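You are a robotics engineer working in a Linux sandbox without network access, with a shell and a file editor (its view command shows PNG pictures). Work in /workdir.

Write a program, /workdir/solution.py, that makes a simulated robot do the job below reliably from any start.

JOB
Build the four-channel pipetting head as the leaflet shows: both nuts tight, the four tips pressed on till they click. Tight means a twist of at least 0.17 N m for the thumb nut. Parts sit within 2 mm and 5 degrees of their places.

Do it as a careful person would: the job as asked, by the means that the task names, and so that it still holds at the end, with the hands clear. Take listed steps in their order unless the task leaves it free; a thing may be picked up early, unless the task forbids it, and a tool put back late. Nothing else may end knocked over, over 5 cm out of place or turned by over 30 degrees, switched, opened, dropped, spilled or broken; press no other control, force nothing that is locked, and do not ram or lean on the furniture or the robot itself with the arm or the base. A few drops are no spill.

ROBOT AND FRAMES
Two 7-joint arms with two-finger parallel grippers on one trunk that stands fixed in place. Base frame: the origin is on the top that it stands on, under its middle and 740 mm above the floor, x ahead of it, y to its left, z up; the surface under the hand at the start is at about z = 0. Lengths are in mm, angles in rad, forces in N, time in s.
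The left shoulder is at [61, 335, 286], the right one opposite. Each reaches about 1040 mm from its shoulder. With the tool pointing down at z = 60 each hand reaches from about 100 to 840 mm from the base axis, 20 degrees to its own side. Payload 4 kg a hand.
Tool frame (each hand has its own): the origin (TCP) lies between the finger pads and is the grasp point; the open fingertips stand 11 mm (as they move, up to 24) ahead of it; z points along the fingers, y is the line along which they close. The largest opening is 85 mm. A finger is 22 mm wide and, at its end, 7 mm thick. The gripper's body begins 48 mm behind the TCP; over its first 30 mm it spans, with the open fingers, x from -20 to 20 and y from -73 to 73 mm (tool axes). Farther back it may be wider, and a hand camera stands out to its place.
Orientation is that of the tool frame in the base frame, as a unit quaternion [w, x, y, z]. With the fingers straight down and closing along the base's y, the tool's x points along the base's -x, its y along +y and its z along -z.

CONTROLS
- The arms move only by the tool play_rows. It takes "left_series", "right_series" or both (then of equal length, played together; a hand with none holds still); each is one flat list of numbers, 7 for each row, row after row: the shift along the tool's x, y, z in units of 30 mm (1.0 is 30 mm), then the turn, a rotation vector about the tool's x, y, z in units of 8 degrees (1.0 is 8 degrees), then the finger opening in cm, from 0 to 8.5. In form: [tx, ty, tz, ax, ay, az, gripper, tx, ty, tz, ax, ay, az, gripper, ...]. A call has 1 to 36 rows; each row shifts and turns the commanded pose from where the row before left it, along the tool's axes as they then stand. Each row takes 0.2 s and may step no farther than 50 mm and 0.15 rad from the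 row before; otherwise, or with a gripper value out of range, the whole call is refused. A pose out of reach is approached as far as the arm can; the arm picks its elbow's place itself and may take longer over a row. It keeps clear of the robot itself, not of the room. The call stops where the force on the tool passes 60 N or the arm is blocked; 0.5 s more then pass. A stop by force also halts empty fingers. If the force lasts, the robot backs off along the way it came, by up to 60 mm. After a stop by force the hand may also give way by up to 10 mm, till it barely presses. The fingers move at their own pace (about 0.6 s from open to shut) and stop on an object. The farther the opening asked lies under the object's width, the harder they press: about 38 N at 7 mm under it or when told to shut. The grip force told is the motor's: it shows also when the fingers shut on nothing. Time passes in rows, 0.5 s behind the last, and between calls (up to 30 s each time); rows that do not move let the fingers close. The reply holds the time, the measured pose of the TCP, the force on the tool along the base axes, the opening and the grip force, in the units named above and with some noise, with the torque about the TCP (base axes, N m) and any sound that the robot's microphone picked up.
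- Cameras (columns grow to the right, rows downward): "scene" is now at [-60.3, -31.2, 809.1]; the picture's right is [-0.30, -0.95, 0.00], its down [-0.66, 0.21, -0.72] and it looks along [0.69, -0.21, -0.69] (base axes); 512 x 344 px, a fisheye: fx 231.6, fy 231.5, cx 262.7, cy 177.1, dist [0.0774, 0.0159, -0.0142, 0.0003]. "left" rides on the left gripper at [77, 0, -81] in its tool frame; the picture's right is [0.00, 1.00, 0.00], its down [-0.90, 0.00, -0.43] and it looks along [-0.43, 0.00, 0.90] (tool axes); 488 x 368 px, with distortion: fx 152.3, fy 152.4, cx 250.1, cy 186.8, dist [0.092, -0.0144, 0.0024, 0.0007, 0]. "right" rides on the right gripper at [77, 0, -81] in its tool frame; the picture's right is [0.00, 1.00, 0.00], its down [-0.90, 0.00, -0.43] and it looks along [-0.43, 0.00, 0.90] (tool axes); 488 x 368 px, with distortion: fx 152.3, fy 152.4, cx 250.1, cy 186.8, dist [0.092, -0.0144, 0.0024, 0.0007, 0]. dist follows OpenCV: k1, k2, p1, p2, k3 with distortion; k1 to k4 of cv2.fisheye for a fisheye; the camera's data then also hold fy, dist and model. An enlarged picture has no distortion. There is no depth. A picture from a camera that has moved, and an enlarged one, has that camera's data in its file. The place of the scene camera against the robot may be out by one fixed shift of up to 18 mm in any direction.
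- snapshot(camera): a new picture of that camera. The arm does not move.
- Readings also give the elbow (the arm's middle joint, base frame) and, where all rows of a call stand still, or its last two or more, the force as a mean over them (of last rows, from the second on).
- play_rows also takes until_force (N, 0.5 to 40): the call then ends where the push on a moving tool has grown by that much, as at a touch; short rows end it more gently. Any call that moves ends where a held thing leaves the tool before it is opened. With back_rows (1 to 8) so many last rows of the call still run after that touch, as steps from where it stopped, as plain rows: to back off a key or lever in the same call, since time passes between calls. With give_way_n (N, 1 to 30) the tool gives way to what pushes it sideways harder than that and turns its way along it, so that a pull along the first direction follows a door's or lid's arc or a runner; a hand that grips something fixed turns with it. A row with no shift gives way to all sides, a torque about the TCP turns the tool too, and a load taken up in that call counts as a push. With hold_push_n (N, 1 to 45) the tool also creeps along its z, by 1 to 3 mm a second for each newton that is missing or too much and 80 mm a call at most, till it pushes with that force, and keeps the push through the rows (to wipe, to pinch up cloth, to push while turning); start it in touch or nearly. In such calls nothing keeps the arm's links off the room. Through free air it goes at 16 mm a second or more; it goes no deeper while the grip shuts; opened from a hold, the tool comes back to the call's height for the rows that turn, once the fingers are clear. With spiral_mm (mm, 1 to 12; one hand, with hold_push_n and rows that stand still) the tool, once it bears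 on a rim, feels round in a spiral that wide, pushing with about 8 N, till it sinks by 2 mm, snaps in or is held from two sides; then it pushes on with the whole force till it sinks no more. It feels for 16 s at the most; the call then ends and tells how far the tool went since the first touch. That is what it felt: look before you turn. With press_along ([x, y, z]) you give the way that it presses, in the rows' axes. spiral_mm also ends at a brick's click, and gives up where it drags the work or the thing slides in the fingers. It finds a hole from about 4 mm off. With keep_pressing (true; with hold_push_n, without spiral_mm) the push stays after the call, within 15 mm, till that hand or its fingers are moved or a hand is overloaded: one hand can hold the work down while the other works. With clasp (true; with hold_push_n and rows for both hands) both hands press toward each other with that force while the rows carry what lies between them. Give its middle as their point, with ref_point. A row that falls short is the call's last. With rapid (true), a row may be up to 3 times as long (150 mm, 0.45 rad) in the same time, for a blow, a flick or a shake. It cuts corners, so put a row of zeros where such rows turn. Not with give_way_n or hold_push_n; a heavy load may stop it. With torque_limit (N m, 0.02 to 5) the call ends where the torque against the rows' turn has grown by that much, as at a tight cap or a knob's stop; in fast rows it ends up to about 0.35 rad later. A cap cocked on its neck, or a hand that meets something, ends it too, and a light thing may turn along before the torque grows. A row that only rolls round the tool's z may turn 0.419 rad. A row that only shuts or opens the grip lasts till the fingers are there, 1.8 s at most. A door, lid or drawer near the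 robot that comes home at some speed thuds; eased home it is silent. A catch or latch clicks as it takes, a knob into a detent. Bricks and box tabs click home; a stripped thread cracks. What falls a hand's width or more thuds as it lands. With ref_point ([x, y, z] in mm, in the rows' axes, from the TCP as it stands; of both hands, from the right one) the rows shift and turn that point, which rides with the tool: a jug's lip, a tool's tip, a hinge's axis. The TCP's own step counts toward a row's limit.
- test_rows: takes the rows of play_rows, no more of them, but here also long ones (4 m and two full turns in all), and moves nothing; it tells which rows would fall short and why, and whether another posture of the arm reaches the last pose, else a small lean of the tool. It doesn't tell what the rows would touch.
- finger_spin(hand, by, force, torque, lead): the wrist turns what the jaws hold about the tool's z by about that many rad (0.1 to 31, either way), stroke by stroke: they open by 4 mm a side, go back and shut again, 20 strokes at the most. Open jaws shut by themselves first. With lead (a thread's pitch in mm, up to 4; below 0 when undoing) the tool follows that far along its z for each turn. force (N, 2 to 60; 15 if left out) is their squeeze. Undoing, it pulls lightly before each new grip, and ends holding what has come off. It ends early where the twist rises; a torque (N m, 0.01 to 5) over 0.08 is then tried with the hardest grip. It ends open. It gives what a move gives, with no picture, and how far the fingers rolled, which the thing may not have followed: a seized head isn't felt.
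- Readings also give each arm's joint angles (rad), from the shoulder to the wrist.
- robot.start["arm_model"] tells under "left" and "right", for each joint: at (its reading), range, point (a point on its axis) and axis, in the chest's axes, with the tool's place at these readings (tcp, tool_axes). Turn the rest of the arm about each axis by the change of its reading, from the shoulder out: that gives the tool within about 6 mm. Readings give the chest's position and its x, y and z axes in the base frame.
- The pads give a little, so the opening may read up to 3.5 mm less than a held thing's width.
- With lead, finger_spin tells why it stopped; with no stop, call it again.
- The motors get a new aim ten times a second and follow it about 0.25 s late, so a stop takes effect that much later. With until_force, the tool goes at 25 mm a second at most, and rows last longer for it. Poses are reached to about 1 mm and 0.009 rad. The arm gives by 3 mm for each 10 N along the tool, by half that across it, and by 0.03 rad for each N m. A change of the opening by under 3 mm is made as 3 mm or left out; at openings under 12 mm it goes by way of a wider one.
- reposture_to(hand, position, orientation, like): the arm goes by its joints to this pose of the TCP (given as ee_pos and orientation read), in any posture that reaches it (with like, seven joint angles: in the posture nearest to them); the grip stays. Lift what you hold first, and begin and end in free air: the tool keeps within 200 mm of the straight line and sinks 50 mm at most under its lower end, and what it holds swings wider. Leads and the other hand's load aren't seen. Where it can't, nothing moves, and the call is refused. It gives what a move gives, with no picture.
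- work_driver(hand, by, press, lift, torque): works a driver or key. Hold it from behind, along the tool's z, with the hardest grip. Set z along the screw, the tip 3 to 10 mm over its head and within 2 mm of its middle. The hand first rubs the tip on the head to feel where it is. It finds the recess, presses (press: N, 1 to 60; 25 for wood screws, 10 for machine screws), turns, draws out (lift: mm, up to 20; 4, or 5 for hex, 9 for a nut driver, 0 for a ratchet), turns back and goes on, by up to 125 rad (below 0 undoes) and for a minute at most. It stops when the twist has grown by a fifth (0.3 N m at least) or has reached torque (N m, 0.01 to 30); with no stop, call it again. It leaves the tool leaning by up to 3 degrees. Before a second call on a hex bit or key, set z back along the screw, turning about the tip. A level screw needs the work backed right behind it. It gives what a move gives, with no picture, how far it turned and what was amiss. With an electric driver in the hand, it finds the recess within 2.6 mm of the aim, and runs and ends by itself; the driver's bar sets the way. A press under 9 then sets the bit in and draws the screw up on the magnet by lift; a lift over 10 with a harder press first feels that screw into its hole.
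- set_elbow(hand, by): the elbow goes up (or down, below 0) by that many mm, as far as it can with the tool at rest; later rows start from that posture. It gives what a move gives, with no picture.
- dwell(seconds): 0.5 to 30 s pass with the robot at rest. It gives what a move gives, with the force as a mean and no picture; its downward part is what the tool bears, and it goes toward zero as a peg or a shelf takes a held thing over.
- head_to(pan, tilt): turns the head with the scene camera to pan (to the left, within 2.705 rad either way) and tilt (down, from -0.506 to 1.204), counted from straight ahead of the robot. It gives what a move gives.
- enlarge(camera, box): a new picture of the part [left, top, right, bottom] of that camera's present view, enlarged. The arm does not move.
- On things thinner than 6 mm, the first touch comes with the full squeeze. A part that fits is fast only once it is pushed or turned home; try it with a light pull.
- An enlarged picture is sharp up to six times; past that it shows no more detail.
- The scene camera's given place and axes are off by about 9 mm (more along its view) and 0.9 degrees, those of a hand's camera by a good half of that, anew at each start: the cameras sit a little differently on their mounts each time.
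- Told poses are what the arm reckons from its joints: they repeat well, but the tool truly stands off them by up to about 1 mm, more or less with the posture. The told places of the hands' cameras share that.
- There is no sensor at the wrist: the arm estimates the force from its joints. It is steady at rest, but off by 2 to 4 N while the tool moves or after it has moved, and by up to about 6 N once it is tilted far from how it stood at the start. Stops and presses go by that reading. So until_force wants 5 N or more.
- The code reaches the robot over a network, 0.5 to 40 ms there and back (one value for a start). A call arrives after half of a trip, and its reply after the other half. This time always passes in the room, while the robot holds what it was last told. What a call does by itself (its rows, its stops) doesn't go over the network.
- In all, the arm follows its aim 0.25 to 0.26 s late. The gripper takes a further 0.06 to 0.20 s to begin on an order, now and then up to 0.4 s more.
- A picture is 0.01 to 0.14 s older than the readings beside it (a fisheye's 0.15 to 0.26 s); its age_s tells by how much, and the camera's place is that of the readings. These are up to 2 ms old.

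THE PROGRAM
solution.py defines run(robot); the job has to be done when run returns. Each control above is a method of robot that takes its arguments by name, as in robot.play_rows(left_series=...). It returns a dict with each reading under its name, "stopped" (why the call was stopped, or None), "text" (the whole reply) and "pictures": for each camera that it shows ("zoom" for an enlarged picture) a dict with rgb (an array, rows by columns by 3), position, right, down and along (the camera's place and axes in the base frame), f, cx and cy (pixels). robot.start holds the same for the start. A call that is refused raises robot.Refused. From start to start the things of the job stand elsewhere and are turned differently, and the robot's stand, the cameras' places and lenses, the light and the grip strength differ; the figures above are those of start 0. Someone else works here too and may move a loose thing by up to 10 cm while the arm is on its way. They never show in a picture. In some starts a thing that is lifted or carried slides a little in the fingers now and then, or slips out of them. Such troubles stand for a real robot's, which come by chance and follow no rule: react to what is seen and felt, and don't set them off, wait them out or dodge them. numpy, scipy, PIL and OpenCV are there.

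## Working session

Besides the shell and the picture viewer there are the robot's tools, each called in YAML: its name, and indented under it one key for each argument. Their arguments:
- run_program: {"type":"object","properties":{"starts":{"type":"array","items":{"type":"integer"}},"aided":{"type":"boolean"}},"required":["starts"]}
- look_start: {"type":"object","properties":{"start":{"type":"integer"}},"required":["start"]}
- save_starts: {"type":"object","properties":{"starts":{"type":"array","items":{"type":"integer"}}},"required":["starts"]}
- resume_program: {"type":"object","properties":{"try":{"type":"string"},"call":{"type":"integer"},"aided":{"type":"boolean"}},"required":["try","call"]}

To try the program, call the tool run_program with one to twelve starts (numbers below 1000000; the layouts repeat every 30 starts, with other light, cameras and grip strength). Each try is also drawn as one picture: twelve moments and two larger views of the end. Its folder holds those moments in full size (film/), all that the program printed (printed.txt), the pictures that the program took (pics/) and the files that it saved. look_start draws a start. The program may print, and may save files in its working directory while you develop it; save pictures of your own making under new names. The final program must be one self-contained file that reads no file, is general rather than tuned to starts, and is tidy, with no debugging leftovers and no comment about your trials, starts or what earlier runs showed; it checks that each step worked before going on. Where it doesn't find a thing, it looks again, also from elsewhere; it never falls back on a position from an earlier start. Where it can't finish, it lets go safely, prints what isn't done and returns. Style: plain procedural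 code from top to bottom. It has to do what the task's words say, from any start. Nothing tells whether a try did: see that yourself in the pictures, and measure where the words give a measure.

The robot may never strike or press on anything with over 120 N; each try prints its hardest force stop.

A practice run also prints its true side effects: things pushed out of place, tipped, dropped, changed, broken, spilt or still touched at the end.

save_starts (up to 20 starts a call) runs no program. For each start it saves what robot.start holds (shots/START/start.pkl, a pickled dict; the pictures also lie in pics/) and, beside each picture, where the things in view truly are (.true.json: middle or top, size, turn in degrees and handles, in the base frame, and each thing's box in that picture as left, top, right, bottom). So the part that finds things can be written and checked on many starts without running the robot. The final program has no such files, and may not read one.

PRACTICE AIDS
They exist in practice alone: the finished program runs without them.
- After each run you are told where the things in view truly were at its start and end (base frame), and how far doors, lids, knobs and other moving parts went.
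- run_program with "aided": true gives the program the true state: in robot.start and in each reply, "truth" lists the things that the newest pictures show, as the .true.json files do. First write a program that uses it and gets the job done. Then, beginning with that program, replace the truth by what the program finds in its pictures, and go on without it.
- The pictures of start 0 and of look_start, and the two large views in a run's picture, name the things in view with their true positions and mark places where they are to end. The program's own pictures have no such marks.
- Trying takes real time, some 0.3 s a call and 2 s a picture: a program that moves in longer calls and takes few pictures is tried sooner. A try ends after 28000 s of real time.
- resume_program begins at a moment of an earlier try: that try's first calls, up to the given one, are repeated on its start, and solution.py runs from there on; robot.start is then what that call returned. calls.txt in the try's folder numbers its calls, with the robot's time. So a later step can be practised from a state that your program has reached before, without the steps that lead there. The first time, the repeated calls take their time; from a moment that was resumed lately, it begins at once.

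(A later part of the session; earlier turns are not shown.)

```bash
cd /workdir && cat src/d_survey.py src/e_plan.py
```

```text
# ---------------------------------------------------------------- finding the things

def find_flat(job, view, kind, centre, reach, height=0.0, free=SLIDE_AND_TURN):
    """The best match of a flat thing, turned any way, as (score, pose)."""
    poses = [frame((centre[0], centre[1], height), (0, 0, yaw)) for yaw in np.arange(0, np.pi, 0.07)]
    rough = search(job, [view], kind, poses, reach, 20, pitch=7.0)
    near = [search(job, [view], kind, [pose @ spin(yaw) for yaw in (-0.03, 0, 0.03)], 9, pitch=1.5)[0] for _, pose in rough]
    return best_of(fit(job, [view], kind, pose, free) for _, pose in best_first(near)[:4])


def hide_known(job, view, things):
    for thing in things + [link for hand in HANDS if hand != view.camera for link in arm_links(job, hand)]:
        hide(job, view, thing)


def find_surroundings(job, view):
    """Notes the leaflet behind the head and the walls round the table."""
    base = things_of(job, "base")[0].pose
    hide_known(job, view, job.things)
    poses = [base @ frame((0, 220, 4), (0, 0, yaw)) @ frame(turn=(np.pi / 3, 0, 0)) for yaw in np.arange(-0.3, 0.31, 0.03)]
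    score, pose = best_of(fit(job, [view], "leaflet", pose, SLIDE_AND_TURN, (9, 6, 4, 2))
                          for _, pose in search(job, [view], "leaflet", poses, 220, 4, pitch=6.0))
    if score < 0.2:
        raise Trouble("the leaflet is not to be seen")
    hide(job, view, add_thing(job, "leaflet", pose))
    for turn in (0, np.pi / 2, -np.pi / 2):
        poses = [base @ spin(turn + yaw) @ frame((0, 560, 0)) for yaw in np.arange(-0.12, 0.121, 0.01)]
        pose = search(job, [view], "wall", poses, 200, axes=[poses[12][:3, 1]], pitch=4.0)[0][1]
        face = apply(pose, body_points("wall"))
        if sample(job, view, "wall", 3.0, face).sum() > 0.5 * sample(job, view, "open", 3.0, face).sum() + 1:
            hide(job, view, add_thing(job, "wall", pose))


def attitudes(kind, middle):
    """The ways in which a round part may rest, all with their middle at one point."""
    squat = height_of(kind) < 20
    turns = [(0, 0)] + [(np.pi, 0)] * (kind == "nut")
    turns += [(np.pi / 2, yaw) for yaw in np.arange(0, np.pi if kind == "ring" else 2 * np.pi, np.pi / (6 if squat else 14))]
    turns += [(tilt, yaw) for tilt in (0.5, 1.0) * squat for yaw in np.arange(0, 2 * np.pi, np.pi / 4)]
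    return [frame(middle, (0, 0, yaw)) @ frame(turn=(0, tilt, 0)) @ frame(-height_of(kind) / 2 * UP) for tilt, yaw in turns]


def support_under(job, point):
    """The height of the highest flat support at a point."""
    return max(top for thing in job.things if thing.kind in SUPPORTS for x, y, length, width, _, _, top in thing.solids
               if np.all(np.abs(apply(inverse(thing.pose), point)[:2] - [x, y]) < [length, width]))


def resting(job, view, kind, pose, floor=None):
    """The pose moved along the line of sight till the part rests on what is under it."""
    middle = middle_of(kind, pose)
    lowest = lowest_point(kind, pose)
    pixel = project(job, view, middle)
    if floor is None:
        floor = support_under(job, point_seen(job, view, pixel, middle[2] - lowest + 4))
    return shifted(pose, point_seen(job, view, pixel, middle[2] - lowest + floor) - middle)


def corners_in(job, view):
    """The pixels at which edges of several directions meet: those of small things, rather than of long sides."""
    blur = 3.0 / pixel_size(job, view, point_seen(job, view, np.array(view.hidden.shape[::-1]) / 2, 0))
    edges = picture_map(job, view, "edges", 1.0)
    mixed = cv2.GaussianBlur(size_of(edges), (0, 0), blur) - size_of(cv2.GaussianBlur(edges, (0, 0), blur))
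    peaks = (mixed == cv2.dilate(mixed, np.ones((int(8 * blur),) * 2, np.uint8))) & (mixed > np.median(mixed) + 0.07)
    return np.argwhere(peaks)[np.argsort(-mixed[peaks])[:120], ::-1]


def round_candidates(job, view, kind, pixels):
    """Likely poses of a round part around the pixels, as (score, pose)."""
    found, reach = [], 8 + height_of(kind) / 2.5
    for pixel in pixels:
        middle = point_seen(job, view, pixel, 10)
        if sample(job, view, kind, 3.0, middle + 5 * np.array(list(product((-1, 0, 1), (-1, 0, 1), (0,))))).max() > 0.5:
            poses = [resting(job, view, kind, pose, 0) for pose in attitudes(kind, middle)]
            rough = search(job, [view], kind, poses[1:], reach, 2)
            fits = [fit(job, [view], kind, resting(job, view, kind, pose), SLIDE_AND_TURN if tilt_of(pose) > 0.1 else SLIDE)
                    for _, pose in rough + search(job, [view], kind, poses[:1], reach)]
            found.append(best_of((score - 0.04 * (tilt_of(pose) > 0.1), pose) for score, pose in fits))
    return found


def missing(job):
    counts = {"rack": 2, **{kind: len(places) for kind, places in PLACES.items()}}
    return [kind for kind, count in counts.items() if len(things_of(job, kind)) < count]


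def is_free(job, kind, pose):
    """Whether a thing could be there: over the table and not within something else."""
    over_table = np.all(np.abs(apply(inverse(things_of(job, "base")[0].pose), pose[:3, 3])[:2]) < TABLE_REACH)
    others = [thing for thing in job.things if thing.kind != "rack" or kind not in IN_RACK]
    return over_table and gaps(others, pose[None], part_balls(kind, np.eye(4)) * [1, 1, 1, 0]).min() > -2.5


def take_best(job, view, candidates, least):
    """Notes the best of the (score, kind, pose), as far as things are missing and nothing else explains them."""
    for score, kind, pose in best_first(candidates):
        if kind in missing(job) and min(score, scores(job, [view], kind, pose)[0]) > least and is_free(job, kind, pose):
            hide(job, view, add_thing(job, kind, pose, view.camera))


def find_missing(job, view):
    """Looks in a picture for all the things that are not accounted for."""
    hide_known(job, view, job.things)
    centre = point_seen(job, view, np.array(view.hidden.shape[::-1]) / 2, 0)
    reach = 520 if view.camera == "scene" else 130
    for kind in [kind for kind in PLATE_HOLES if kind in missing(job)]:
        score, pose = find_flat(job, view, kind, centre, reach, ON_STAND)
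        take_best(job, view, [(score, kind, pose)], 0.4)
    plates = things_of(job, "guide") + things_of(job, "clamp")
    if len(plates) == 2 and not things_of(job, "stand") and size_of(plates[0].pose[:3, 3] - plates[1].pose[:3, 3]) < 70:
        add_thing(job, "stand", shifted(plates[0].pose, (plates[1].pose - plates[0].pose)[:3, 3] / 2 - ON_STAND * UP), view.camera)
    base = things_of(job, "base")[0].pose
    for around in apply(base, [(-280, 0, 0), (280, 0, 0)]) if view.camera == "scene" else [centre]:
        if "rack" in missing(job):
            score, pose = find_flat(job, view, "rack", around, min(reach, 240))
            take_best(job, view, [(score, "rack", pose)], 0.42)
    stored = [(kind, rack.pose @ frame((x, y, foot))) for kind, foot in IN_RACK.items() if kind in missing(job)
              for rack in things_of(job, "rack") for x, y in RACK_PLACES]
    take_best(job, view, [(score, kind, pose) for kind, place in stored
                          for score, pose in search(job, [view], kind, [place], 2.5)], 0.3)
    for kinds in (("ring", "nut", "tip"), ("cylinder", "piston")):
        pixels = corners_in(job, view)
        take_best(job, view, [(score, kind, pose) for kind in kinds if kind in missing(job)
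                              for score, pose in round_candidates(job, view, kind, pixels)], 0.45)


# ---------------------------------------------------------------- choosing grips and places
# A hold is a part's pose in the tool frame. A goal is (cost, pose of the part).

def hold_at(kind, lean, pad, height):
    """The hold in which the part's axis, leaning between the pads, meets a point (x, z) of them at this height."""
    return frame((pad[0], 0, pad[1]), (0, lean, 0)) @ frame(turn=(np.pi, 0, 0)) @ frame(-height * UP)


def lean_of(hold):
    return np.arctan2(-hold[0, 2], -hold[2, 2])


@lru_cache(None)
def holds(kind):
    """The ways to hold a part, as (cost, hold), the plainest and firmest first."""
    width, low, high, heights = GRIP[kind]
    leans = sorted({sign * lean for sign in (-1, 1) for lean in (0, 0.25, 0.5, 0.8, 1.05, 1.3, 1.57, 2.1, 2.35)})
    found = []
    for lean, height, aside, depth in product(leans, heights, (0, -4, 4, -7, 7), (2, 3.2, 5, 8, 12)):
        hold = hold_at(kind, lean, (aside, fingertip(width) - depth), height)
        line = apply(hold, np.outer(np.linspace(low, high, 60), UP))
        contact = (high - low) * np.mean((np.abs(line[:, 0]) < 11) & (line[:, 2] > -13) & (line[:, 2] < fingertip(width)))
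        if contact > 4.5:
            found.append((1.6 * abs(lean) + 0.08 * abs(aside) + 3 * max(0, 1 - contact / min(high - low, 22)), hold))
    return sorted(found, key=lambda entry: entry[0])


def hardship(hand, poses, opening, things, moves=((0, 0),)):
    """The cost of each tool pose, together with the poses so many mm (back, up) from it; endless where one is barred."""
    costs = np.where(tilt_of(poses) > np.pi - 1.1, 0.0, np.inf)
    for back, up in moves:
        moved = shifted(poses, up * UP - back * poses[:, :3, 2])
        strains = strain(hand, moved)
        costs += np.where(strains < 0.97, 2 * strains ** 2 / len(moves), np.inf)
        left = np.isfinite(costs)
        if left.any():
            gap = gaps(things, moved[left], gripper_balls(opening))
            costs[left] += np.where(gap.min(axis=0) > 0.7, np.exp(-gap / 4).sum(axis=0) * (0.3 if back or up else 1), np.inf)
    return costs


def tool_poses(job, hand, kind, hold, goals, things):
    """The tool poses at which a part in this hold is at one of the goals, as (cost, pose), the easiest first."""
    grips = np.array([spin(angle) @ inverse(hold) for angle in np.arange(0, 6.28, np.pi / (16 if kind in PROFILE else 1))])
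    poses = np.concatenate([pose @ grips for _, pose in goals])
    costs = np.repeat([cost for cost, _ in goals], len(grips)) + hardship(
        hand, poses, GRIP[kind][0] + SPARE, things, ((0, 0), (20, 0), (HOVER, 0), (0, 20), (0, 50), (HOVER, 50)))
    poses, costs = poses[np.isfinite(costs)], costs[np.isfinite(costs)]
    if len(poses):
        sight = np.column_stack([np.linspace((9, 0, -2), (60, 0, -50 - HOVER), 9), np.full(9, 3)])
        costs += 0.6 * (gaps(things, poses, sight).min(axis=0) < 0)
        costs += 0.1 * size_of(poses[:, :3, 0] - job.aim[hand][:3, 0])
    return [(costs[index], poses[index]) for index in np.argsort(costs)]


def seat_of(base, kind, place):
    return base @ frame((place, 0, SEAT[kind]))


def free_spots(job, things):
    """A few places on the bare table that have room around them and are easy to reach."""
    base = things_of(job, "base")[0].pose
    spots = apply(base, [(x, y, 0) for x in range(-450, 451, 25) for y in range(-250, 251, 25)])
    room = room_at([thing for thing in things if thing.kind != "table"], spots + 12 * UP, 120.0)
    spots, room = spots[room > 40], room[room > 40]
    costs = [min(strain(hand, tool_pose(hand, spot + 30 * UP, 0)) for hand in HANDS) for spot in spots]
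    costs += size_of(spots - base[:3, 3]) / 300 + np.maximum(0, 200 - spots[:, 0]) / 100 - room / 70
    chosen = []
    while len(chosen) < 5 and np.isfinite(costs).any():
        chosen.append(spots[costs.argmin()])
        costs[size_of(spots - chosen[-1]) < 100] = np.inf
    return chosen


def standing_goals(kind, spots):
    """Poses in which a part stands on the table, or from which a squat one falls onto its foot."""
    ways = [(0, spin(yaw)) for yaw in ((0,) if kind in PROFILE else (0, 1, 2))]
    if kind in ("ring", "nut"):
        ways += [(drop / 2, frame(drop * UP)) for drop in (3, 7)]
        ways += [(2, frame(5.5 * UP, yaw * UP) @ frame(turn=(0, FALLS_BACK[kind], 0))) for yaw in np.arange(8) * np.pi / 4]
    if kind == "ring":
        ways += [(cost, way @ frame(height_of(kind) * UP, (np.pi, 0, 0))) for cost, way in ways]
    return [(cost, shifted(way, spot)) for spot in spots for cost, way in ways]


def lying_goals(job, kind, spots, things):
    """Poses in which a part lies on the table so that a leaning hand can take it, to stand it up."""
    goals = []
    for spot, yaw in product(spots, np.arange(8) * np.pi / 4):
        pose = frame(spot + (SOLIDS[kind][0][4] + 1) * UP, (0, 0, yaw)) @ frame(turn=(0, np.pi / 2, 0))
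        pose = pose @ frame(-height_of(kind) / 2 * UP)
        hold = hold_at(kind, -0.8, (7, fingertip(GRIP[kind][0]) - 2), GRIP[kind][3][0])
        costs = [cost for hand in HANDS for cost, _ in tool_poses(job, hand, kind, hold, [(0, pose)], things)]
        goals += [(2 * min(costs), pose)] if costs else []
    return sorted(goals, key=lambda goal: goal[0])[:12]


def plans_for(job, thing, goals, most_lean):
    """Ways to take a thing up that let the hand put it at one of the goals, the cheapest first."""
    things, plans = [other for other in job.things if other is not thing], []
    for effort, hold in holds(thing.kind):
        if plans and effort + 1.2 > min(plan.cost for plan in plans):
            break
        for hand in HANDS if goals and abs(lean_of(hold)) < most_lean else ():
            grasps = tool_poses(job, hand, thing.kind, hold, [(0, thing.pose)], things)
            grasps = [(cost, pose) for cost, pose in grasps
                      if not any(np.abs((pose - barred)[:3] / [1, 1, 1, 60]).max() < 0.3 for barred in job.barred[hand])]
            for put_cost, _ in tool_poses(job, hand, thing.kind, hold, goals, things)[:1] if grasps else ():
                cost = effort + grasps[0][0] + 0.5 * put_cost - 0.4 * (thing.seen_by == hand)
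                plans.append(SimpleNamespace(cost=cost, hand=hand, grasp=grasps[0][1], goals=goals))
    return sorted(plans, key=lambda plan: plan.cost)


def best_plan(job, thing, seat):
    """Straight to its seat, if one is given and that can be done; else to stand it on a free spot, or to lay it there."""
    kind, things = thing.kind, [other for other in job.things if other is not thing]
    plans = plans_for(job, thing, [(0, seat)], MOST_LEAN) if seat is not None and tilt_of(thing.pose) < 0.1 else []
    direct = bool(plans)
    if not direct:
        spots = free_spots(job, things)
        plans = plans_for(job, thing, standing_goals(kind, spots), np.pi if kind == "ring" else 1.1)
        if not plans and kind in PROFILE and tilt_of(thing.pose) > 0.5:
            plans = plans_for(job, thing, lying_goals(job, kind, spots, things), np.pi)
    return SimpleNamespace(**vars(plans[0]), thing=thing, direct=direct) if plans else None


def go_to_easiest(job, choices, rest=3):
    """Takes a hand to the cheapest of the (cost, hand, pose) that it can get to, and tells which hand."""
    for cost, hand, pose in sorted(choices, key=lambda choice: choice[0])[:8]:
        path = np.isfinite(cost) and route(job, hand, pose)
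        if path:
            move(job, hand, path, rest)
            return hand
    raise Trouble("no hand can get there")


def look_from_above(job, point, width, hands=HANDS):
    """A picture of a place from whichever hand has the easiest clear view of it."""
    ways = [-UP] + [(slant * np.cos(yaw), slant * np.sin(yaw), -1) for slant in (0.3, 0.7) for yaw in np.arange(8) * np.pi / 4]
    choices = []
    for hand in hands:
        eye = job.mount[hand][:3, 3]
        poses = np.array([tool_pose(hand, point, roll, way) @ frame(-eye - 300 * UP)
                          for way in ways for roll in (-1.4, -0.7, 0, 0.7, 1.4)])
        sight = np.column_stack([eye + np.outer(np.linspace(0, 200, 11), UP), np.linspace(5, 45, 11)])
        costs = hardship(hand, poses, job.opening[hand], job.things) + 2 * (np.pi - tilt_of(poses)) ** 2
        costs += 2 * (gaps(job.things, poses, sight).min(axis=0) < 0) + size_of(poses[:, :3, 3] - job.aim[hand][:3, 3]) / 700
        choices += [(cost, hand, pose) for cost, pose in zip(costs, poses)]
    return look_at(job, go_to_easiest(job, choices), point, width)
```

```bash
cd /workdir && cat src/f_handle.py src/g_run.py
```

```text
# ---------------------------------------------------------------- handling the parts

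def span_of(kind):
    """The width of a picture that shows a part and a little around it."""
    return 250 if kind in PLATE_HOLES else 55 + height_of(kind)


def locate(job, views, thing):
    """The pose of a thing as two near pictures show it, as (score, pose)."""
    kind, near = thing.kind, views[-1]
    if kind in PLATE_HOLES:
        poses, reach = [thing.pose @ spin(yaw) for yaw in np.arange(-0.09, 0.1, 0.03)], 14
    else:
        poses, reach = [resting(job, near, kind, pose) for pose in attitudes(kind, middle_of(kind, thing.pose))], 12
    found = []
    for _, pose in search(job, [near], kind, [thing.pose], reach)[:1] + search(job, [near], kind, poses, reach, 4):
        pose = fit(job, [near], kind, pose, SLIDE_AND_TURN, (8, 4))[1]
        ray = unit(middle_of(kind, pose) - camera_pose(job, near)[:3, 3])
        pose = search(job, views[:1], kind, [pose], 14, axes=[ray])[0][1]
        found.append(fit(job, views, kind, pose, ANY_WAY, (8, 5, 3, 2, 2)))
    score, pose = best_of(found)
    pose = right_way_up(kind, pose)
    lowest, support = lowest_point(kind, pose), support_under(job, pose[:3, 3])
    stored = ON_STAND if kind in PLATE_HOLES else IN_RACK.get(kind, 0) * (support > 0)
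    floor = min(support, stored, key=lambda height: abs(height - lowest))
    if tilt_of(pose) < 0.3 and abs(floor - lowest) < 9:
        yaw = heading((thing.pose if kind in PROFILE else pose)[:2, 0])
        level = resting(job, near, kind, frame(middle_of(kind, pose) - height_of(kind) / 2 * UP, yaw * UP), floor)
        level = fit(job, views, kind, level, SLIDE if kind in PROFILE else SLIDE_AND_TURN, (8, 5, 3, 2))
        if level[0] > score - 0.08:
            return level
    return score * (lowest > -4), resting(job, near, kind, pose, floor) if abs(floor - lowest) < 3.5 else pose


def examine(job, thing, hand, hover):
    """Looks at a thing from aside and from the hovering pose and notes where it is. Tells whether it was there."""
    middle, others = middle_of(thing.kind, thing.pose), [other for other in job.things if other is not thing]
    asides = np.array([hover @ frame(shift) for shift in product((-35, 0, 35), (-55, 0, 55), (-70, -35))])
    eyes = (asides @ job.mount[hand])[:, :3, 3]
    parallax = size_of(unit(eyes - middle) - unit((hover @ job.mount[hand])[:3, 3] - middle))
    costs = hardship(hand, asides, job.opening[hand], job.things) + 8 * np.abs(parallax - 0.36) - asides[:, 2, 3] / 100
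    costs += [room_at(others, np.linspace(middle, eye, 25)[2:]).min() < 7 for eye in eyes]
    go_to_easiest(job, [(cost, hand, pose) for cost, pose in zip(costs, asides)])
    views = [look_at(job, hand, middle, span_of(thing.kind) + 20)]
    travel(job, hand, hover)
    views.append(look_at(job, hand, middle, span_of(thing.kind)))
    score, pose = locate(job, views, thing)
    error = (middle_of(thing.kind, pose) - middle) * [1, 1, 0]
    as_expected = size_of(error) < 9 and abs(tilt_of(pose) - tilt_of(thing.pose)) < 0.2
    if score < (0.33 if as_expected else 0.5):
        return False
    if thing.seen_by == "scene" and as_expected:
        for other in others:
            if other.seen_by == "scene" and size_of(other.pose[:3, 3] - middle) < 130:
                other.pose = shifted(other.pose, error)
    thing.pose, thing.seen_by = pose, hand
    return True


def settled(kind, hold):
    """The hold once the pads have drawn the part into their middle plane."""
    height = np.clip(apply(inverse(hold), 12 * UP)[2], *GRIP[kind][1:3])
    return hold_at(kind, lean_of(hold), apply(hold, height * UP)[::2], height)


def is_gripping(job, hand, kind):
    return -4 < job.reading[hand + "_opening"] - GRIP[kind][0] < 2.5


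def picture_of_held(job):
    """A picture of the held part, with the camera's place in the tool frame. The part slides up and down in it."""
    held = job.held
    view = look_at(job, held.hand, middle_of(held.kind, measured(job, held.hand) @ held.hold), span_of(held.kind))
    view.told, view.stress = inverse(measured(job, held.hand)) @ view.told, 3.0
    return view


def slid_hold(job, views, knocked):
    """The hold that the pictures show, if it is clearly another than the one noted; else None. A part that has
    only been carried can have slid downward; one that has knocked against something can also have turned."""
    kind, hold = job.held.kind, job.held.hold
    x, y, z = np.eye(3)
    down = unit(-measured(job, job.held.hand)[2, :3] * [1, 0, 1])
    noted = search(job, views, kind, [hold], 0.9, axes=[x, y])[0][0]
    if knocked:
        poses = [frame(14 * z, lean * y) @ frame(-14 * z) @ hold for lean in np.arange(-0.6, 0.61, 0.05)]
        rough, free = search(job, views, kind, poses, 16, 6, axes=[z], pitch=0.7), twists([x, 0.5 * y, 3 * z], [0.1 * y])
    else:
        rough = search(job, views, kind, [shifted(hold, 8 * down)], 8, 3, axes=[down], pitch=0.5)
        free = twists([0.1 * x, 0.3 * y, 3 * down])
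    score, seen = best_of(fit(job, views, kind, pose, free) for _, pose in rough)
    return settled(kind, seen) if score > max(0.3, 1.25 * noted) else None


def check_hold(job, knocked):
    """Checks that the part is still in the fingers and follows it if it has slid, once a second picture against
    another background agrees. Tells whether it has slid."""
    held = job.held
    if not is_gripping(job, held.hand, held.kind):
        raise Trouble(f"the {NAME[held.kind]} has slipped out")
    views, here = [picture_of_held(job)], job.aim[held.hand]
    if slid_hold(job, views, knocked) is None:
        return False
    go_to_easiest(job, [(0, held.hand, shifted(here @ frame((0, aside, 0)), 30 * UP)) for aside in (40, -40, 0)])
    hold = slid_hold(job, views + [picture_of_held(job)], knocked)
    travel(job, held.hand, here)
    if hold is not None:
        held.hold = hold
    return hold is not None


def withdraw(job, hand, kind):
    """Opens the fingers and draws them back."""
    set_fingers(job, hand, GRIP[kind][0] + SPARE)
    job.held = None
    move(job, hand, swing(hand, job.aim[hand], job.aim[hand] @ frame(-HOVER * UP), 14.0), 3)


def grasp(job, thing, hand, pose):
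    """Grips a thing at this pose of the tool and lifts it."""
    kind = thing.kind
    travel(job, hand, pose @ frame(-HOVER * UP), 0)
    arrived = feel_toward(job, hand, pose, 9, 4.0) < 3
    if arrived:
        set_fingers(job, hand, GRIP[kind][0] - 7)
    lose(job, thing)
    if not arrived or not is_gripping(job, hand, kind):
        job.barred[hand].append(pose)
        withdraw(job, hand, kind)
        raise Trouble(f"the fingers did not get round the {NAME[kind]}")
    job.held = SimpleNamespace(kind=kind, hand=hand, hold=settled(kind, inverse(measured(job, hand)) @ thing.pose))
    move(job, hand, swing(hand, job.aim[hand], shifted(job.aim[hand], 25 * UP), 8.0))


def pick_up(job, things, seat):
    """Takes up the handiest of the things and gives the plan that it was gripped for; None if none can be gripped."""
    looked = None
    for _ in range(14):
        plans = []
        for thing in sorted(things, key=lambda thing: (thing is not looked, tilt_of(thing.pose) > 0.1)):
            plans += filter(None, [best_plan(job, thing, seat)])
            if plans and (plans[-1].cost < 3.5 or thing is looked):
                break
        if not plans:
            return None
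        plan = min(plans, key=lambda plan: plan.cost)
        thing, hand, hover = plan.thing, plan.hand, plan.grasp @ frame(-HOVER * UP)
        job.opening[hand] = GRIP[thing.kind][0] + SPARE
        if not route(job, hand, hover, plan.grasp):
            job.barred[hand].append(plan.grasp)
        elif looked is thing and thing.seen_by == hand and size_of(hover[:3, 3] - job.aim[hand][:3, 3]) < 40:
            grasp(job, thing, hand, plan.grasp)
            return plan
        elif examine(job, thing, hand, hover):
            looked = thing
        else:
            lose(job, thing)
            raise Trouble(f"the {NAME[thing.kind]} is not where it was")
    return None


def carry_over(job, goals, height, knocked=False):
    """Carries the held part to this height over the easiest of the goals, and gives the pose it is to have there."""
    held = job.held
    for _ in range(3):
        choices = tool_poses(job, held.hand, held.kind, held.hold, goals, job.things)[:24:3]
        pose = next((pose for _, pose in choices if route(job, held.hand, shifted(pose, height * UP), pose)), None)
        if pose is None:
            break
        goal = pose @ held.hold
        travel(job, held.hand, shifted(pose, height * UP))
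        if not check_hold(job, knocked) or abs(lean_of(held.hold) - lean_of(inverse(pose) @ goal)) < 0.1:
            return goal
    raise Trouble(f"the {NAME[held.kind]} cannot be put there as it is held")


def set_down(job, goals):
    """Puts the held part down at one of the goals on the table."""
    held = job.held
    goal = carry_over(job, goals, 25)
    move(job, held.hand, steps(job.aim[held.hand], shifted(goal, 12 * UP) @ inverse(held.hold), 6.0))
    feel_toward(job, held.hand, shifted(goal, -0.7 * UP) @ inverse(held.hold), 8, 2.0)
    pose = right_way_up(held.kind, measured(job, held.hand) @ held.hold)
    if held.kind in FALLS_BACK and tilt_of(pose) < 0.8:
        pose = frame(pose[:3, 3])
    thing = add_thing(job, held.kind, shifted(pose, -lowest_point(held.kind, pose) * UP), held.hand)
    withdraw(job, held.hand, held.kind)
    if score_at(job, held.hand, held.kind, thing.pose, 5) < 0.3:
        lose(job, thing)


def foot_height(job):
    return (measured(job, job.held.hand) @ job.held.hold)[2, 3]


def slide_in(job, seat):
    """Lowers the held part into its place; where it is stopped, it tries a little to each side in turn."""
    held = job.held
    hand, kind = held.hand, held.kind
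    clear, above = height_of("base") + 12 - SEAT[kind], MOUTH[kind] + 10 - SEAT[kind]
    depth = SEAT[kind] + FIRST_TOUCH.get(kind, 0)
    step = 1.1 if kind == "piston" else 1.6
    offsets = [(0, 0), (0, 0)] + [(ring * step, turn * np.pi / 3 + ring / 2) for ring in (1, 2) for turn in range(6)]
    for count, (radius, angle) in enumerate(offsets):
        if count % 3 == 1 or count == 0:
            goal = carry_over(job, [(0, seat)], clear, count > 0)
        pose = shifted(goal, radius * np.array([np.cos(angle), np.sin(angle), 0])) @ inverse(held.hold)
        move(job, hand, swing(hand, job.aim[hand], shifted(pose, above * UP), 20.0), 2)
        feel_toward(job, hand, shifted(pose, (FIRST_TOUCH.get(kind, 0) - 2.5) * UP), 9)
        if not is_gripping(job, hand, kind):
            raise Trouble(f"the {NAME[kind]} has slipped out")
        if foot_height(job) < depth + min(8, 0.6 * (MOUTH[kind] - depth)):
            return
        move(job, hand, steps(job.aim[hand], shifted(job.aim[hand], (MOUTH[kind] + 10 - foot_height(job)) * UP), 6.0))
    raise Trouble(f"the {NAME[kind]} does not go in")


def press_till_click(job):
    hand = job.held.hand
    for force in (22, 32, 40):
        if "snap" not in job.reading["text"]:
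            feel_toward(job, hand, shifted(job.aim[hand], -14 * UP), force, 1.5)
    if "snap" not in job.reading["text"] and not 0 < SEAT["tip"] + 1.2 - foot_height(job) < 3:
        raise Trouble("the tip does not click")


def score_at(job, hand, kind, pose, reach):
    """How well a hand's camera shows a part within reach of a pose."""
    view = look_at(job, hand, middle_of(kind, pose), span_of(kind))
    return fit(job, [view], kind, search(job, [view], kind, [pose], reach)[0][1], twists(0.5 * np.eye(3)))[0]


def mount(job, place):
    """Puts the held part in its place, lets go of it and checks that it stays."""
    hand, kind = job.held.hand, job.held.kind
    seat = seat_of(job.base[hand], kind, place)
    slide_in(job, seat)
    if kind == "tip":
        press_till_click(job)
    thing = add_thing(job, kind, shifted(seat, FIRST_TOUCH["nut"] * UP * (kind == "nut")))
    withdraw(job, hand, kind)
    if score_at(job, hand, kind, thing.pose, 1.5) < 0.17:
        travel(job, hand, shifted(job.aim[hand], 50 * UP) @ spin(-np.copysign(1.2, roll_of(hand, job.aim[hand]))))
        if score_at(job, hand, kind, thing.pose, 1.5) < 0.17:
            lose(job, thing)
            raise Trouble(f"the {NAME[kind]} is not in its place")


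def spin_nut(job, hand, angle, torque):
    """Turns the nut between the fingers by up to this angle. Tells whether the twist has risen to the torque."""
    job.reading = job.robot.finger_spin(hand=hand, by=angle, force=15, torque=torque, lead=THREAD_PITCH)
    job.aim[hand] = measured(job, hand)
    return "rose to the torque" in job.reading["text"]


def tighten(job, nut, place):
    """Runs a nut down its stud till the twist has risen, gives it a last hard turn and checks that it has come down."""
    for torque in (NUT_TORQUE, NUT_TORQUE, 0.18):
        starts = {hand: tool_pose(hand, apply(job.base[hand], (place, 0, nut.pose[2, 3] + 28)), 0) for hand in HANDS}
        job.opening = dict.fromkeys(HANDS, GRIP["nut"][0] + SPARE)
        hand = go_to_easiest(job, [(strain(hand, pose) + size_of(pose[:3, 3] - job.aim[hand][:3, 3]) / 1500, hand,
                                    shifted(pose, 30 * UP)) for hand, pose in starts.items()], 0)
        feel_toward(job, hand, starts[hand], 9)
        tight = any(spin_nut(job, hand, 16, torque) for _ in range(4))
        if tight:
            spin_nut(job, hand, 0.6, LAST_TORQUE)
        withdraw(job, hand, "nut")
        move(job, hand, steps(job.aim[hand], job.aim[hand] @ spin(-job.reading[hand + "_joint angles"][6])), 3)
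        seat = seat_of(job.base[hand], "nut", place)
        view = look_at(job, hand, middle_of("nut", seat), span_of("nut"))
        nut.pose = search(job, [view], "nut", [shifted(seat, 3 * UP)], 6, axes=[UP])[0][1]
        if tight and nut.pose[2, 3] < SEAT["nut"] + 2:
            return
    raise Trouble("the thumb nut does not come tight")


# ---------------------------------------------------------------- the job

def begin(robot):
    job = SimpleNamespace(robot=robot, reading=robot.start, things=[], held=None, lost_at=None, base={}, parking={}, ready={},
                          table_colour={}, opening=dict.fromkeys(HANDS, 30.0), lens=dict(robot.start["pictures"]),
                          barred={hand: [] for hand in HANDS}, raised_at=None,
                          correction={camera: np.eye(4) for camera in (*HANDS, "scene")})
    job.aim = {hand: measured(job, hand) for hand in HANDS}
    job.mount = {hand: inverse(job.aim[hand]) @ told_pose(job.lens[hand]) for hand in HANDS}
    add_thing(job, "table", np.eye(4))
    add_thing(job, "robot", np.eye(4))
    return job


def fit_camera(job, views, base):
    """Fits the place of a hand's camera to its pictures of the head's foot, and gives (score, pose of the foot).
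    Each picture is first matched by itself; the differences between them tell roughly where the camera sits."""
    hand = views[0].camera
    poses = [frame((*base[:2, 3], z), (0, 0, heading(base[:2, 0]) + yaw)) for yaw in (-0.03, 0, 0.03) for z in (-12, 0, 12)]
    seen = [best_of(fit(job, [view], "base", pose, SLIDE_AND_TURN + twists([15 * UP]), (8, 5, 3, 2))
                    for _, pose in search(job, [view], "base", poses, 56, 5))[1] for view in views[:3]]
    slopes = np.vstack([np.column_stack([np.eye(3)[:, :2], -camera_pose(job, view)[:3, :3]]) for view in views[:3]])
    x, y, *shift = np.linalg.lstsq(slopes, np.concatenate([pose[:3, 3] for pose in seen]), rcond=None)[0]
    job.correction[hand] = job.correction[hand] @ frame(shift)
    pose = frame((x, y, 0), (0, 0, heading(sum(seen)[:2, 0])))
    return fit(job, views, "base", pose, SLIDE_AND_TURN, (9, 7, 5, 3, 2, 2), calibrate=True)


def calibrate(job, hand):
    """Takes pictures of the head's foot from three sides and two heights, to learn where it and the camera are."""
    base = things_of(job, "base")[0].pose
    for turn in (0, 0.3, -0.3):
        views = []
        for roll, height in ((-2.05, 260), (0, 260), (2.05, 260), (2.05, 135), (0, 135), (-2.05, 135)):
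            travel(job, hand, tool_pose(hand, (*base[:2, 3], height), roll + turn))
            views.append(look_at(job, hand, base[:3, 3], 310 if height > 200 else 260))
        note_table_colour(job, views[:3])
        job.correction[hand] = np.eye(4)
        score, job.base[hand] = fit_camera(job, views, base)
        if score > 0.53:
            return
    raise Trouble(f"the {hand} camera does not show the head's foot")


def find_the_head(job):
    """Finds the head's foot and what stands round the table, and brings all three cameras to agree on it."""
    raise_the_arms(job)
    job.reading = job.robot.head_to(pan=0.0, tilt=1.1)
    job.lens["scene"] = job.robot.snapshot(camera="scene")["pictures"]["scene"]
    view = overview(job)
    note_table_colour(job, [view])
    score, pose = find_flat(job, view, "base", (350, 0), 380, 0, SLIDE_AND_TURN + twists([15 * UP]))
    if score < 0.45:
        raise Trouble("the head's foot is not to be seen")
    job.correction["scene"] = inverse(view.told) @ shifted(view.told, -pose[2, 3] * UP)
    base = add_thing(job, "base", shifted(pose, -pose[2, 3] * UP) @ spin(np.pi * (pose[:3, 1] @ pose[:3, 3] < 0)))
    find_surroundings(job, view)
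    for hand in HANDS:
        calibrate(job, hand)
    error = blend(*job.base.values(), 0.5) @ inverse(base.pose)
    job.correction["scene"] = inverse(view.told) @ error @ camera_pose(job, view)
    for thing in job.things[2:]:
        thing.pose = error @ thing.pose


def update(job, view):
    """Strikes off the loose things that a picture should show and does not, and looks in it for all that are missing."""
    hide_known(job, view, [thing for thing in job.things if not thing.seen_by])
    for thing in [thing for thing in job.things if thing.seen_by and thing.kind != "stand"]:
        shown = sample(job, view, "open", 1.0, apply(thing.pose, rim_of(thing.solids[0], 1.2))).mean() > 0.95
        if shown and search(job, [view], thing.kind, [thing.pose], 9)[0][0] < 0.25:
            lose(job, thing)
    find_missing(job, view)


def survey(job):
    """Looks for what is missing: where it was last, then with the scene camera, then everywhere with the hands."""
    base = things_of(job, "base")[0].pose
    centre = base[:3, 3] if job.lost_at is None else job.lost_at * [1, 1, 0]
    if job.lost_at is not None:
        with suppress(Trouble):
            update(job, look_from_above(job, centre, 330))
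    if missing(job):
        view = overview(job)
        update(job, view)
        points = list(apply(base, [(x, y, 0) for x in range(-440, 441, 220) for y in (-280, -90, 100, 290)]))
        around = 70 * np.array(list(product((-1, 0, 1), (-1, 0, 1), (0,))))
        points.sort(key=lambda point: size_of(point - centre) + 500 * sample(job, view, "open", 3.0, point + around).mean())
        for point in points:
            if missing(job):
                with suppress(Trouble):
                    update(job, look_from_above(job, point, 330))
    job.lost_at = None


def free_the_hands(job):
    """After trouble: puts down what a hand still holds, or notes where it was lost."""
    held = job.held
    if held:
        play(job, held.hand, [], 5)
        job.lost_at = measured(job, held.hand)[:3, 3]
        if not is_gripping(job, held.hand, held.kind):
            job.held = None
            return
        spots = free_spots(job, job.things)
        lying = lying_goals(job, held.kind, spots, job.things) if abs(lean_of(held.hold)) > MOST_LEAN else []
        try:
            set_down(job, standing_goals(held.kind, spots) + [(cost + 10, pose) for cost, pose in lying])
        except Trouble:
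            park(job, held.hand)
            raise


def make_room(job, thing):
    """Sets aside the part that stands nearest to one that cannot be gripped."""
    others = [other for other in job.things if other.seen_by and other.kind in PLACES and other is not thing]
    middle = middle_of(thing.kind, thing.pose)
    for other in sorted(others, key=lambda other: size_of(other.pose[:3, 3] - middle))[:3]:
        plan = size_of(other.pose[:3, 3] - middle) < 120 and pick_up(job, [other], None)
        if plan:
            set_down(job, plan.goals)
            return
    raise Trouble(f"the {NAME[thing.kind]} cannot be gripped")


def fit_part(job, kind, place):
    """Sees a part into its place, trying again after whatever goes wrong."""
    seat = seat_of(things_of(job, "base")[0].pose, kind, place)
    job.barred = {hand: [] for hand in HANDS}
    for _ in range(12):
        try:
            free_the_hands(job)
            if missing(job) and (job.lost_at is not None or not loose(job, kind)):
                survey(job)
            if not loose(job, kind):
                break
            plan = pick_up(job, loose(job, kind), seat)
            if plan is None and loose(job, kind)[0].seen_by == "scene":
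                lose(job, loose(job, kind)[0])
            elif plan is None:
                make_room(job, loose(job, kind)[0])
            elif plan.direct:
                mount(job, place)
                return
            else:
                set_down(job, plan.goals)
        except (Trouble, job.robot.Refused) as trouble:
            print(f"Trying again: {trouble}.")
    raise Trouble(f"a {NAME[kind]} could not be {'fitted' if loose(job, kind) else 'found'}")


def clear_the_hands(job):
    """Puts down what is still held, if need be straight under the hand, and parks both arms."""
    errors = (Trouble, job.robot.Refused)
    with suppress(*errors):
        free_the_hands(job)
    if job.held:
        with suppress(*errors):
            feel_toward(job, job.held.hand, shifted(job.aim[job.held.hand], -foot_height(job) * UP), 9)
            withdraw(job, job.held.hand, job.held.kind)
    for hand in job.parking:
        with suppress(*errors):
            park(job, hand)


def run(robot):
    job = begin(robot)
    steps_left = [(kind, place) for kind, places in PLACES.items() for place in places]
    try:
        find_the_head(job)
        survey(job)
        while steps_left:
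            kind, place = steps_left[0]
            fit_part(job, kind, place)
            if kind == "nut":
                tighten(job, job.things[-1], place)
            steps_left.pop(0)
        print("The pipetting head is built.")
    except (Trouble, robot.Refused) as trouble:
        print(f"Stopped: {trouble}. Not done:", ", ".join(NAME[kind] for kind, _ in steps_left))
    clear_the_hands(job)
```

```bash
cd /workdir && cat dev/z_log.py dev/z_smoke.py dev/off.py dev/ed.py; nproc; free -g
```

```text
# ======== dev instrumentation
import os, time, pickle
os.makedirs('dbg', exist_ok=True)
np.set_printoptions(precision=2, suppress=True, linewidth=250)
_D = SimpleNamespace(n=0, truth=[], job=None, t0=time.time(), calls=0, fits=[], f=open('log.txt', 'w'))
_NM = {'piston': 'piston', 'ring': 'seal ring', 'cylinder': 'cylinder', 'guide': 'guide plate', 'clamp': 'clamp plate', 'tip': 'pipette tip', 'nut': 'thumb nut'}
def _log(*a):
    print('%6.1f c%d' % (_D.job.reading.get('clock', 0) if _D.job else 0, _D.calls), *a, file=_D.f, flush=True)
_print = print
def print(*a, **k):
    _print(*a, **k)
    if 'file' not in k: _log('PRINT', *a)
def _show(job, views, items, tag, scale=1.0):
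    ims = []
    for view in views:
        im = (255 * (view.rgb / 255.) ** .7).astype('u1')
        if tag.startswith('upd'): im[view.hidden > 0] //= np.array([1, 1, 2], 'u1')
        for kind, pose in items:
            if kind in ('table', 'robot', 'stand'): continue
            if apply(inverse(camera_pose(job, view)), pose[:3, 3])[2] < 30: continue
            for u, v in project(job, view, placed_outline(job, view, kind, pose, 6)[0]):
                if 0 <= u < im.shape[1] - 2 and 0 <= v < im.shape[0] - 2: im[int(v):int(v) + 2, int(u):int(u) + 2] = (255, 0, 255)
        ims.append(im)
    _D.n += 1
    name = 'dbg/%03d_%s.jpg' % (_D.n, tag)
    cv2.imwrite(name, np.hstack([cv2.resize(i, ims[0].shape[1::-1]) for i in ims])[..., ::-1], [1, 88])
    return name[4:]
def _true(kind, pose):
    m = middle_of(kind, pose)
    c = [(size_of(m - t['centre']), t) for t in _D.truth if t['name'] == _NM.get(kind)]
    if not c: return ''
    t = min(c, key=lambda e: e[0])[1]
    return f"TRUE d={m - t['centre']} tilt {t.get('tilt')}"
def _dump(job, tag, **k):
    if not DUMP: return
    for v in k.get('views', []): v.maps = {}; v.masked = {}
    light = [(v, v.light) for v in k.get('views', [])]
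    for v, _ in light: v.light = None
    pickle.dump(dict(job={a: b for a, b in vars(job).items() if a not in ('robot', 'lens', 'reading')}, reading={a: b for a, b in job.reading.items() if a not in ('pictures', 'truth')}, truth=_D.truth, **k), open('dbg/%03d_%s.pkl' % (_D.n + 1, tag), 'wb'))
    for v, l in light: v.light = l
DUMP = True
class _Robot:
    def __init__(s, r): s._r = r; s.start = r.start; s.Refused = r.Refused
    def __getattr__(s, name):
        def call(**k):
            _D.calls += 1
            try: out = getattr(s._r, name)(**k)
            except s.Refused as e:
                _log('REFUSED', name, str(e)[:200]); raise
            if out.get('truth'): _D.truth = out['truth']
            text = out.get('text', '')
            heard = [l for l in text.split('\n') if 'heard' in l]
            if heard or out.get('stopped') and 'as much as was asked' not in out['stopped']: _log('   ', name, 'stopped:', out.get('stopped'), *heard)
            if name == 'test_rows' and 'short' in text: _log('    test_rows', text[:260].replace('\n', ' '))
            if name in ('finger_spin', 'set_elbow', 'reposture_to'):
                h = k['hand']; _log('   ', name, h, out['clock'], np.array(out.get(h + '_joint angles')), out.get(h + '_ee_pos'), *[l for l in text.split('\n') if l.startswith(('fingers', 'strokes'))])
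            return out
        return call
def _wrap(name):
    def deco(f):
        old = globals()[name]
        globals()[name] = lambda *a, **k: f(old, *a, **k)
    return deco
@_wrap('begin')
def _(old, robot):
    _D.job = old(_Robot(robot)); return _D.job
@_wrap('fit')
def _(old, job, views, kind, pose, free, *a, **k):
    if k.get('calibrate'): _dump(job, 'calib', views=views, pose=pose)
    out = old(job, views, kind, pose, free, *a, **k); _D.last = (views, kind, out); _D.fits = _D.fits[-8:] + [out]
    if k.get('calibrate'):
        c = job.correction[views[0].camera]
        _log('calib', views[0].camera, '%.2f' % out[0], out[1][:3, 3], '%.4f' % heading(out[1][:2, 0]), c[:3, 3], turn_of(c) * 1000, _show(job, views, [(kind, out[1])], 'calib'))
    return out
@_wrap('update')
def _(old, job, view):
    before = list(job.things); _dump(job, 'upd', views=[view]); old(job, view)
    _log('update', view.camera, 'gone', [(t.kind, t.pose[:3, 3]) for t in before if not any(t is u for u in job.things)], 'missing', missing(job), _show(job, [view], [(t.kind, t.pose) for t in job.things], 'upd'))
    new = [t for t in job.things if not any(t is u for u in before)]
    if len(new) < 8:
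        for t in new: _log('    new', t.kind, t.pose[:3, 3], 'tilt %.2f' % tilt_of(t.pose), _true(t.kind, t.pose))
@_wrap('locate')
def _(old, job, views, thing):
    _dump(job, 'loc', views=views, thing=thing); s, p = old(job, views, thing)
    _log('locate', thing.kind, views[0].camera, '%.2f' % s, p[:3, 3], 'tilt %.2f' % tilt_of(p), 'moved', middle_of(thing.kind, p) - middle_of(thing.kind, thing.pose), _true(thing.kind, p), _show(job, views, [(thing.kind, p)], 'loc'))
    return s, p
@_wrap('slid_hold')
def _(old, job, views, knocked):
    k, hold, tool = job.held.kind, job.held.hold, measured(job, job.held.hand); _dump(job, 'held', views=views, hold=hold)
    _D.fits = []; r = old(job, views, knocked); s, h = best_of(_D.fits)
    _log('  held', len(views), '%.2f' % search(job, views, k, [hold], 0.9, axes=np.eye(3)[:2])[0][0], '%.2f' % s, 'd', h[:3, 3] - hold[:3, 3], 'dlean %.3f' % (lean_of(h) - lean_of(hold)), 'open', job.reading[job.held.hand + '_opening'], _true(k, tool @ hold), _show(job, views, [(k, h)], 'held'))
    return r
@_wrap('check_hold')
def _(old, job, knocked):
    b = job.held.hold; r = old(job, knocked)
    if r: _log('  SLID', job.held.hold[:3, 3] - b[:3, 3], '%.3f' % (lean_of(job.held.hold) - lean_of(b)))
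    return r
@_wrap('move')
def _(old, job, hand, path, rest=0):
    try: old(job, hand, path, rest)
    except Trouble:
        _log('  MOVEFAIL', hand, 'at', measured(job, hand)[:3, 3], 'goal', path[-1][:3, 3], turn_of(inverse(path[-1]) @ measured(job, hand)), np.array(job.reading[hand + '_joint angles']), [l for l in job.reading['text'].split('\n') if not l.startswith(('left_', 'right_', 'chest', 'head', 'clock'))]); raise
@_wrap('grasp')
def _(old, job, thing, hand, pose):
    h = inverse(pose) @ thing.pose
    _log('grasp', thing.kind, hand, 'hold', h[:3, 3], 'lean %.2f tilt %.2f roll %.2f strain %.2f' % (lean_of(h), np.pi - tilt_of(pose), roll_of(hand, pose), strain(hand, pose)))
    return old(job, thing, hand, pose)
@_wrap('feel_toward')
def _(old, job, hand, goal, force, *a):
    r = old(job, hand, goal, force, *a); m = measured(job, hand)
    _log('  feel', force, 'touch' if job.reading['stopped'] else '', 'off', m[:3, 3] - goal[:3, 3], 'F', job.reading[hand + '_ft_force'], 'foot %.1f' % foot_height(job) if job.held else '')
    return r
@_wrap('score_at')
def _(old, job, hand, kind, seat, reach):
    r = old(job, hand, kind, seat, reach); views, _, (s, p) = _D.last; _dump(job, 'seat', views=views, kind=kind, seat=seat)
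    _log('seat', kind, '%.2f' % s, p[:3, 3] - seat[:3, 3], _true(kind, seat), _show(job, views, [(kind, p)], 'seat'), 'real %.0f' % (time.time() - _D.t0))
    return r
@_wrap('tighten')
def _(old, job, nut, place):
    try: old(job, nut, place)
    finally: _log('tightened', nut.pose[:3, 3], _true('nut', nut.pose))
@_wrap('set_down')
def _(old, job, goals):
    old(job, goals); t = job.things[-1]; _log('set_down', t.kind, t.pose[:3, 3], '%.2f' % tilt_of(t.pose))
@_wrap('best_plan')
def _(old, job, thing, seat):
    t = time.time(); p = old(job, thing, seat)
    if p is None or not p.direct or time.time() - t > 3: _log('  plan', thing.kind, thing.pose[:3, 3], p and (p.hand, round(p.cost, 1), p.direct), '%.0fs' % (time.time() - t))
    return p
_S = [0]
@_wrap('fit_part')
def _(old, job, kind, place):
    _S[0] += 1
    if _S[0] > 2: raise Trouble('smoke')
    old(job, kind, place)
# offline harness
import glob,pickle,sys,time,os
for f in sorted(glob.glob('/workdir/src/*.py')): exec(compile(open(f).read(),f,'exec'))
np.set_printoptions(precision=2,suppress=True,linewidth=200)
def overlay(job,view,items,scale=1.0,gamma=.7):
    im=cv2.resize((255*(view.rgb/255.)**gamma).astype('u1'),None,fx=scale,fy=scale,interpolation=cv2.INTER_CUBIC)
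    for kind,pose in items:
        if kind in ('table','robot','stand'): continue
        P=placed_outline(job,view,kind,pose,4)[0]
        for u,v in (project(job,view,P)+.5)*scale-.5:
            if 0<=u<im.shape[1]-1 and 0<=v<im.shape[0]-1: im[int(v):int(v)+2,int(u):int(u)+2]=(255,0,255)
    return im
def load(n):
    L=pickle.load(open(glob.glob(f'/workdir/runs/01[56]_start{n}/survey.pkl')[0],'rb'))
    job=SimpleNamespace(reading=L['reading'],things=[],correction={c:np.eye(4) for c in ('scene','left','right')},table_colour={},aim={},opening={h:40 for h in HANDS},held=None)
    view=stitch([make_view(t['rgb'],'scene',told_pose(t),t['f'],(t['cx'],t['cy'])) for t in L['tiles']])
    note_table_colour(job,[view])
    add_thing(job,'table',np.eye(4));add_thing(job,'robot',np.eye(4))
    return L,job,view
def undump(path):
    D=pickle.load(open(glob.glob(path)[0],'rb')); job=SimpleNamespace(**D['job'],reading=D['reading'])
    for v in D.get('views',[]): v.light=make_view(v.rgb,v.camera,v.told,v.f,v.centre).light; v.stress=getattr(v,'stress',0.)
    return job,D
def sub(f,a,b,c=1):
    s=open(f).read(); assert a in s,(f,a); open(f,'w').write(s.replace(a,b,c))
def between(f,start,end,new):
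    s=open(f).read(); i=s.index(start); j=s.index(end,i) if end else len(s); open(f,'w').write(s[:i]+new+s[j:])
A,B,C,D,E_,F,G=['/workdir/src/'+n for n in('a_head.py','b_motion.py','c_vision.py','d_survey.py','e_plan.py','f_handle.py','g_run.py')]
2
               total        used        free      shared  buff/cache   available
Mem:               3           0           3           0           0           3
Swap:              0           0           0
```

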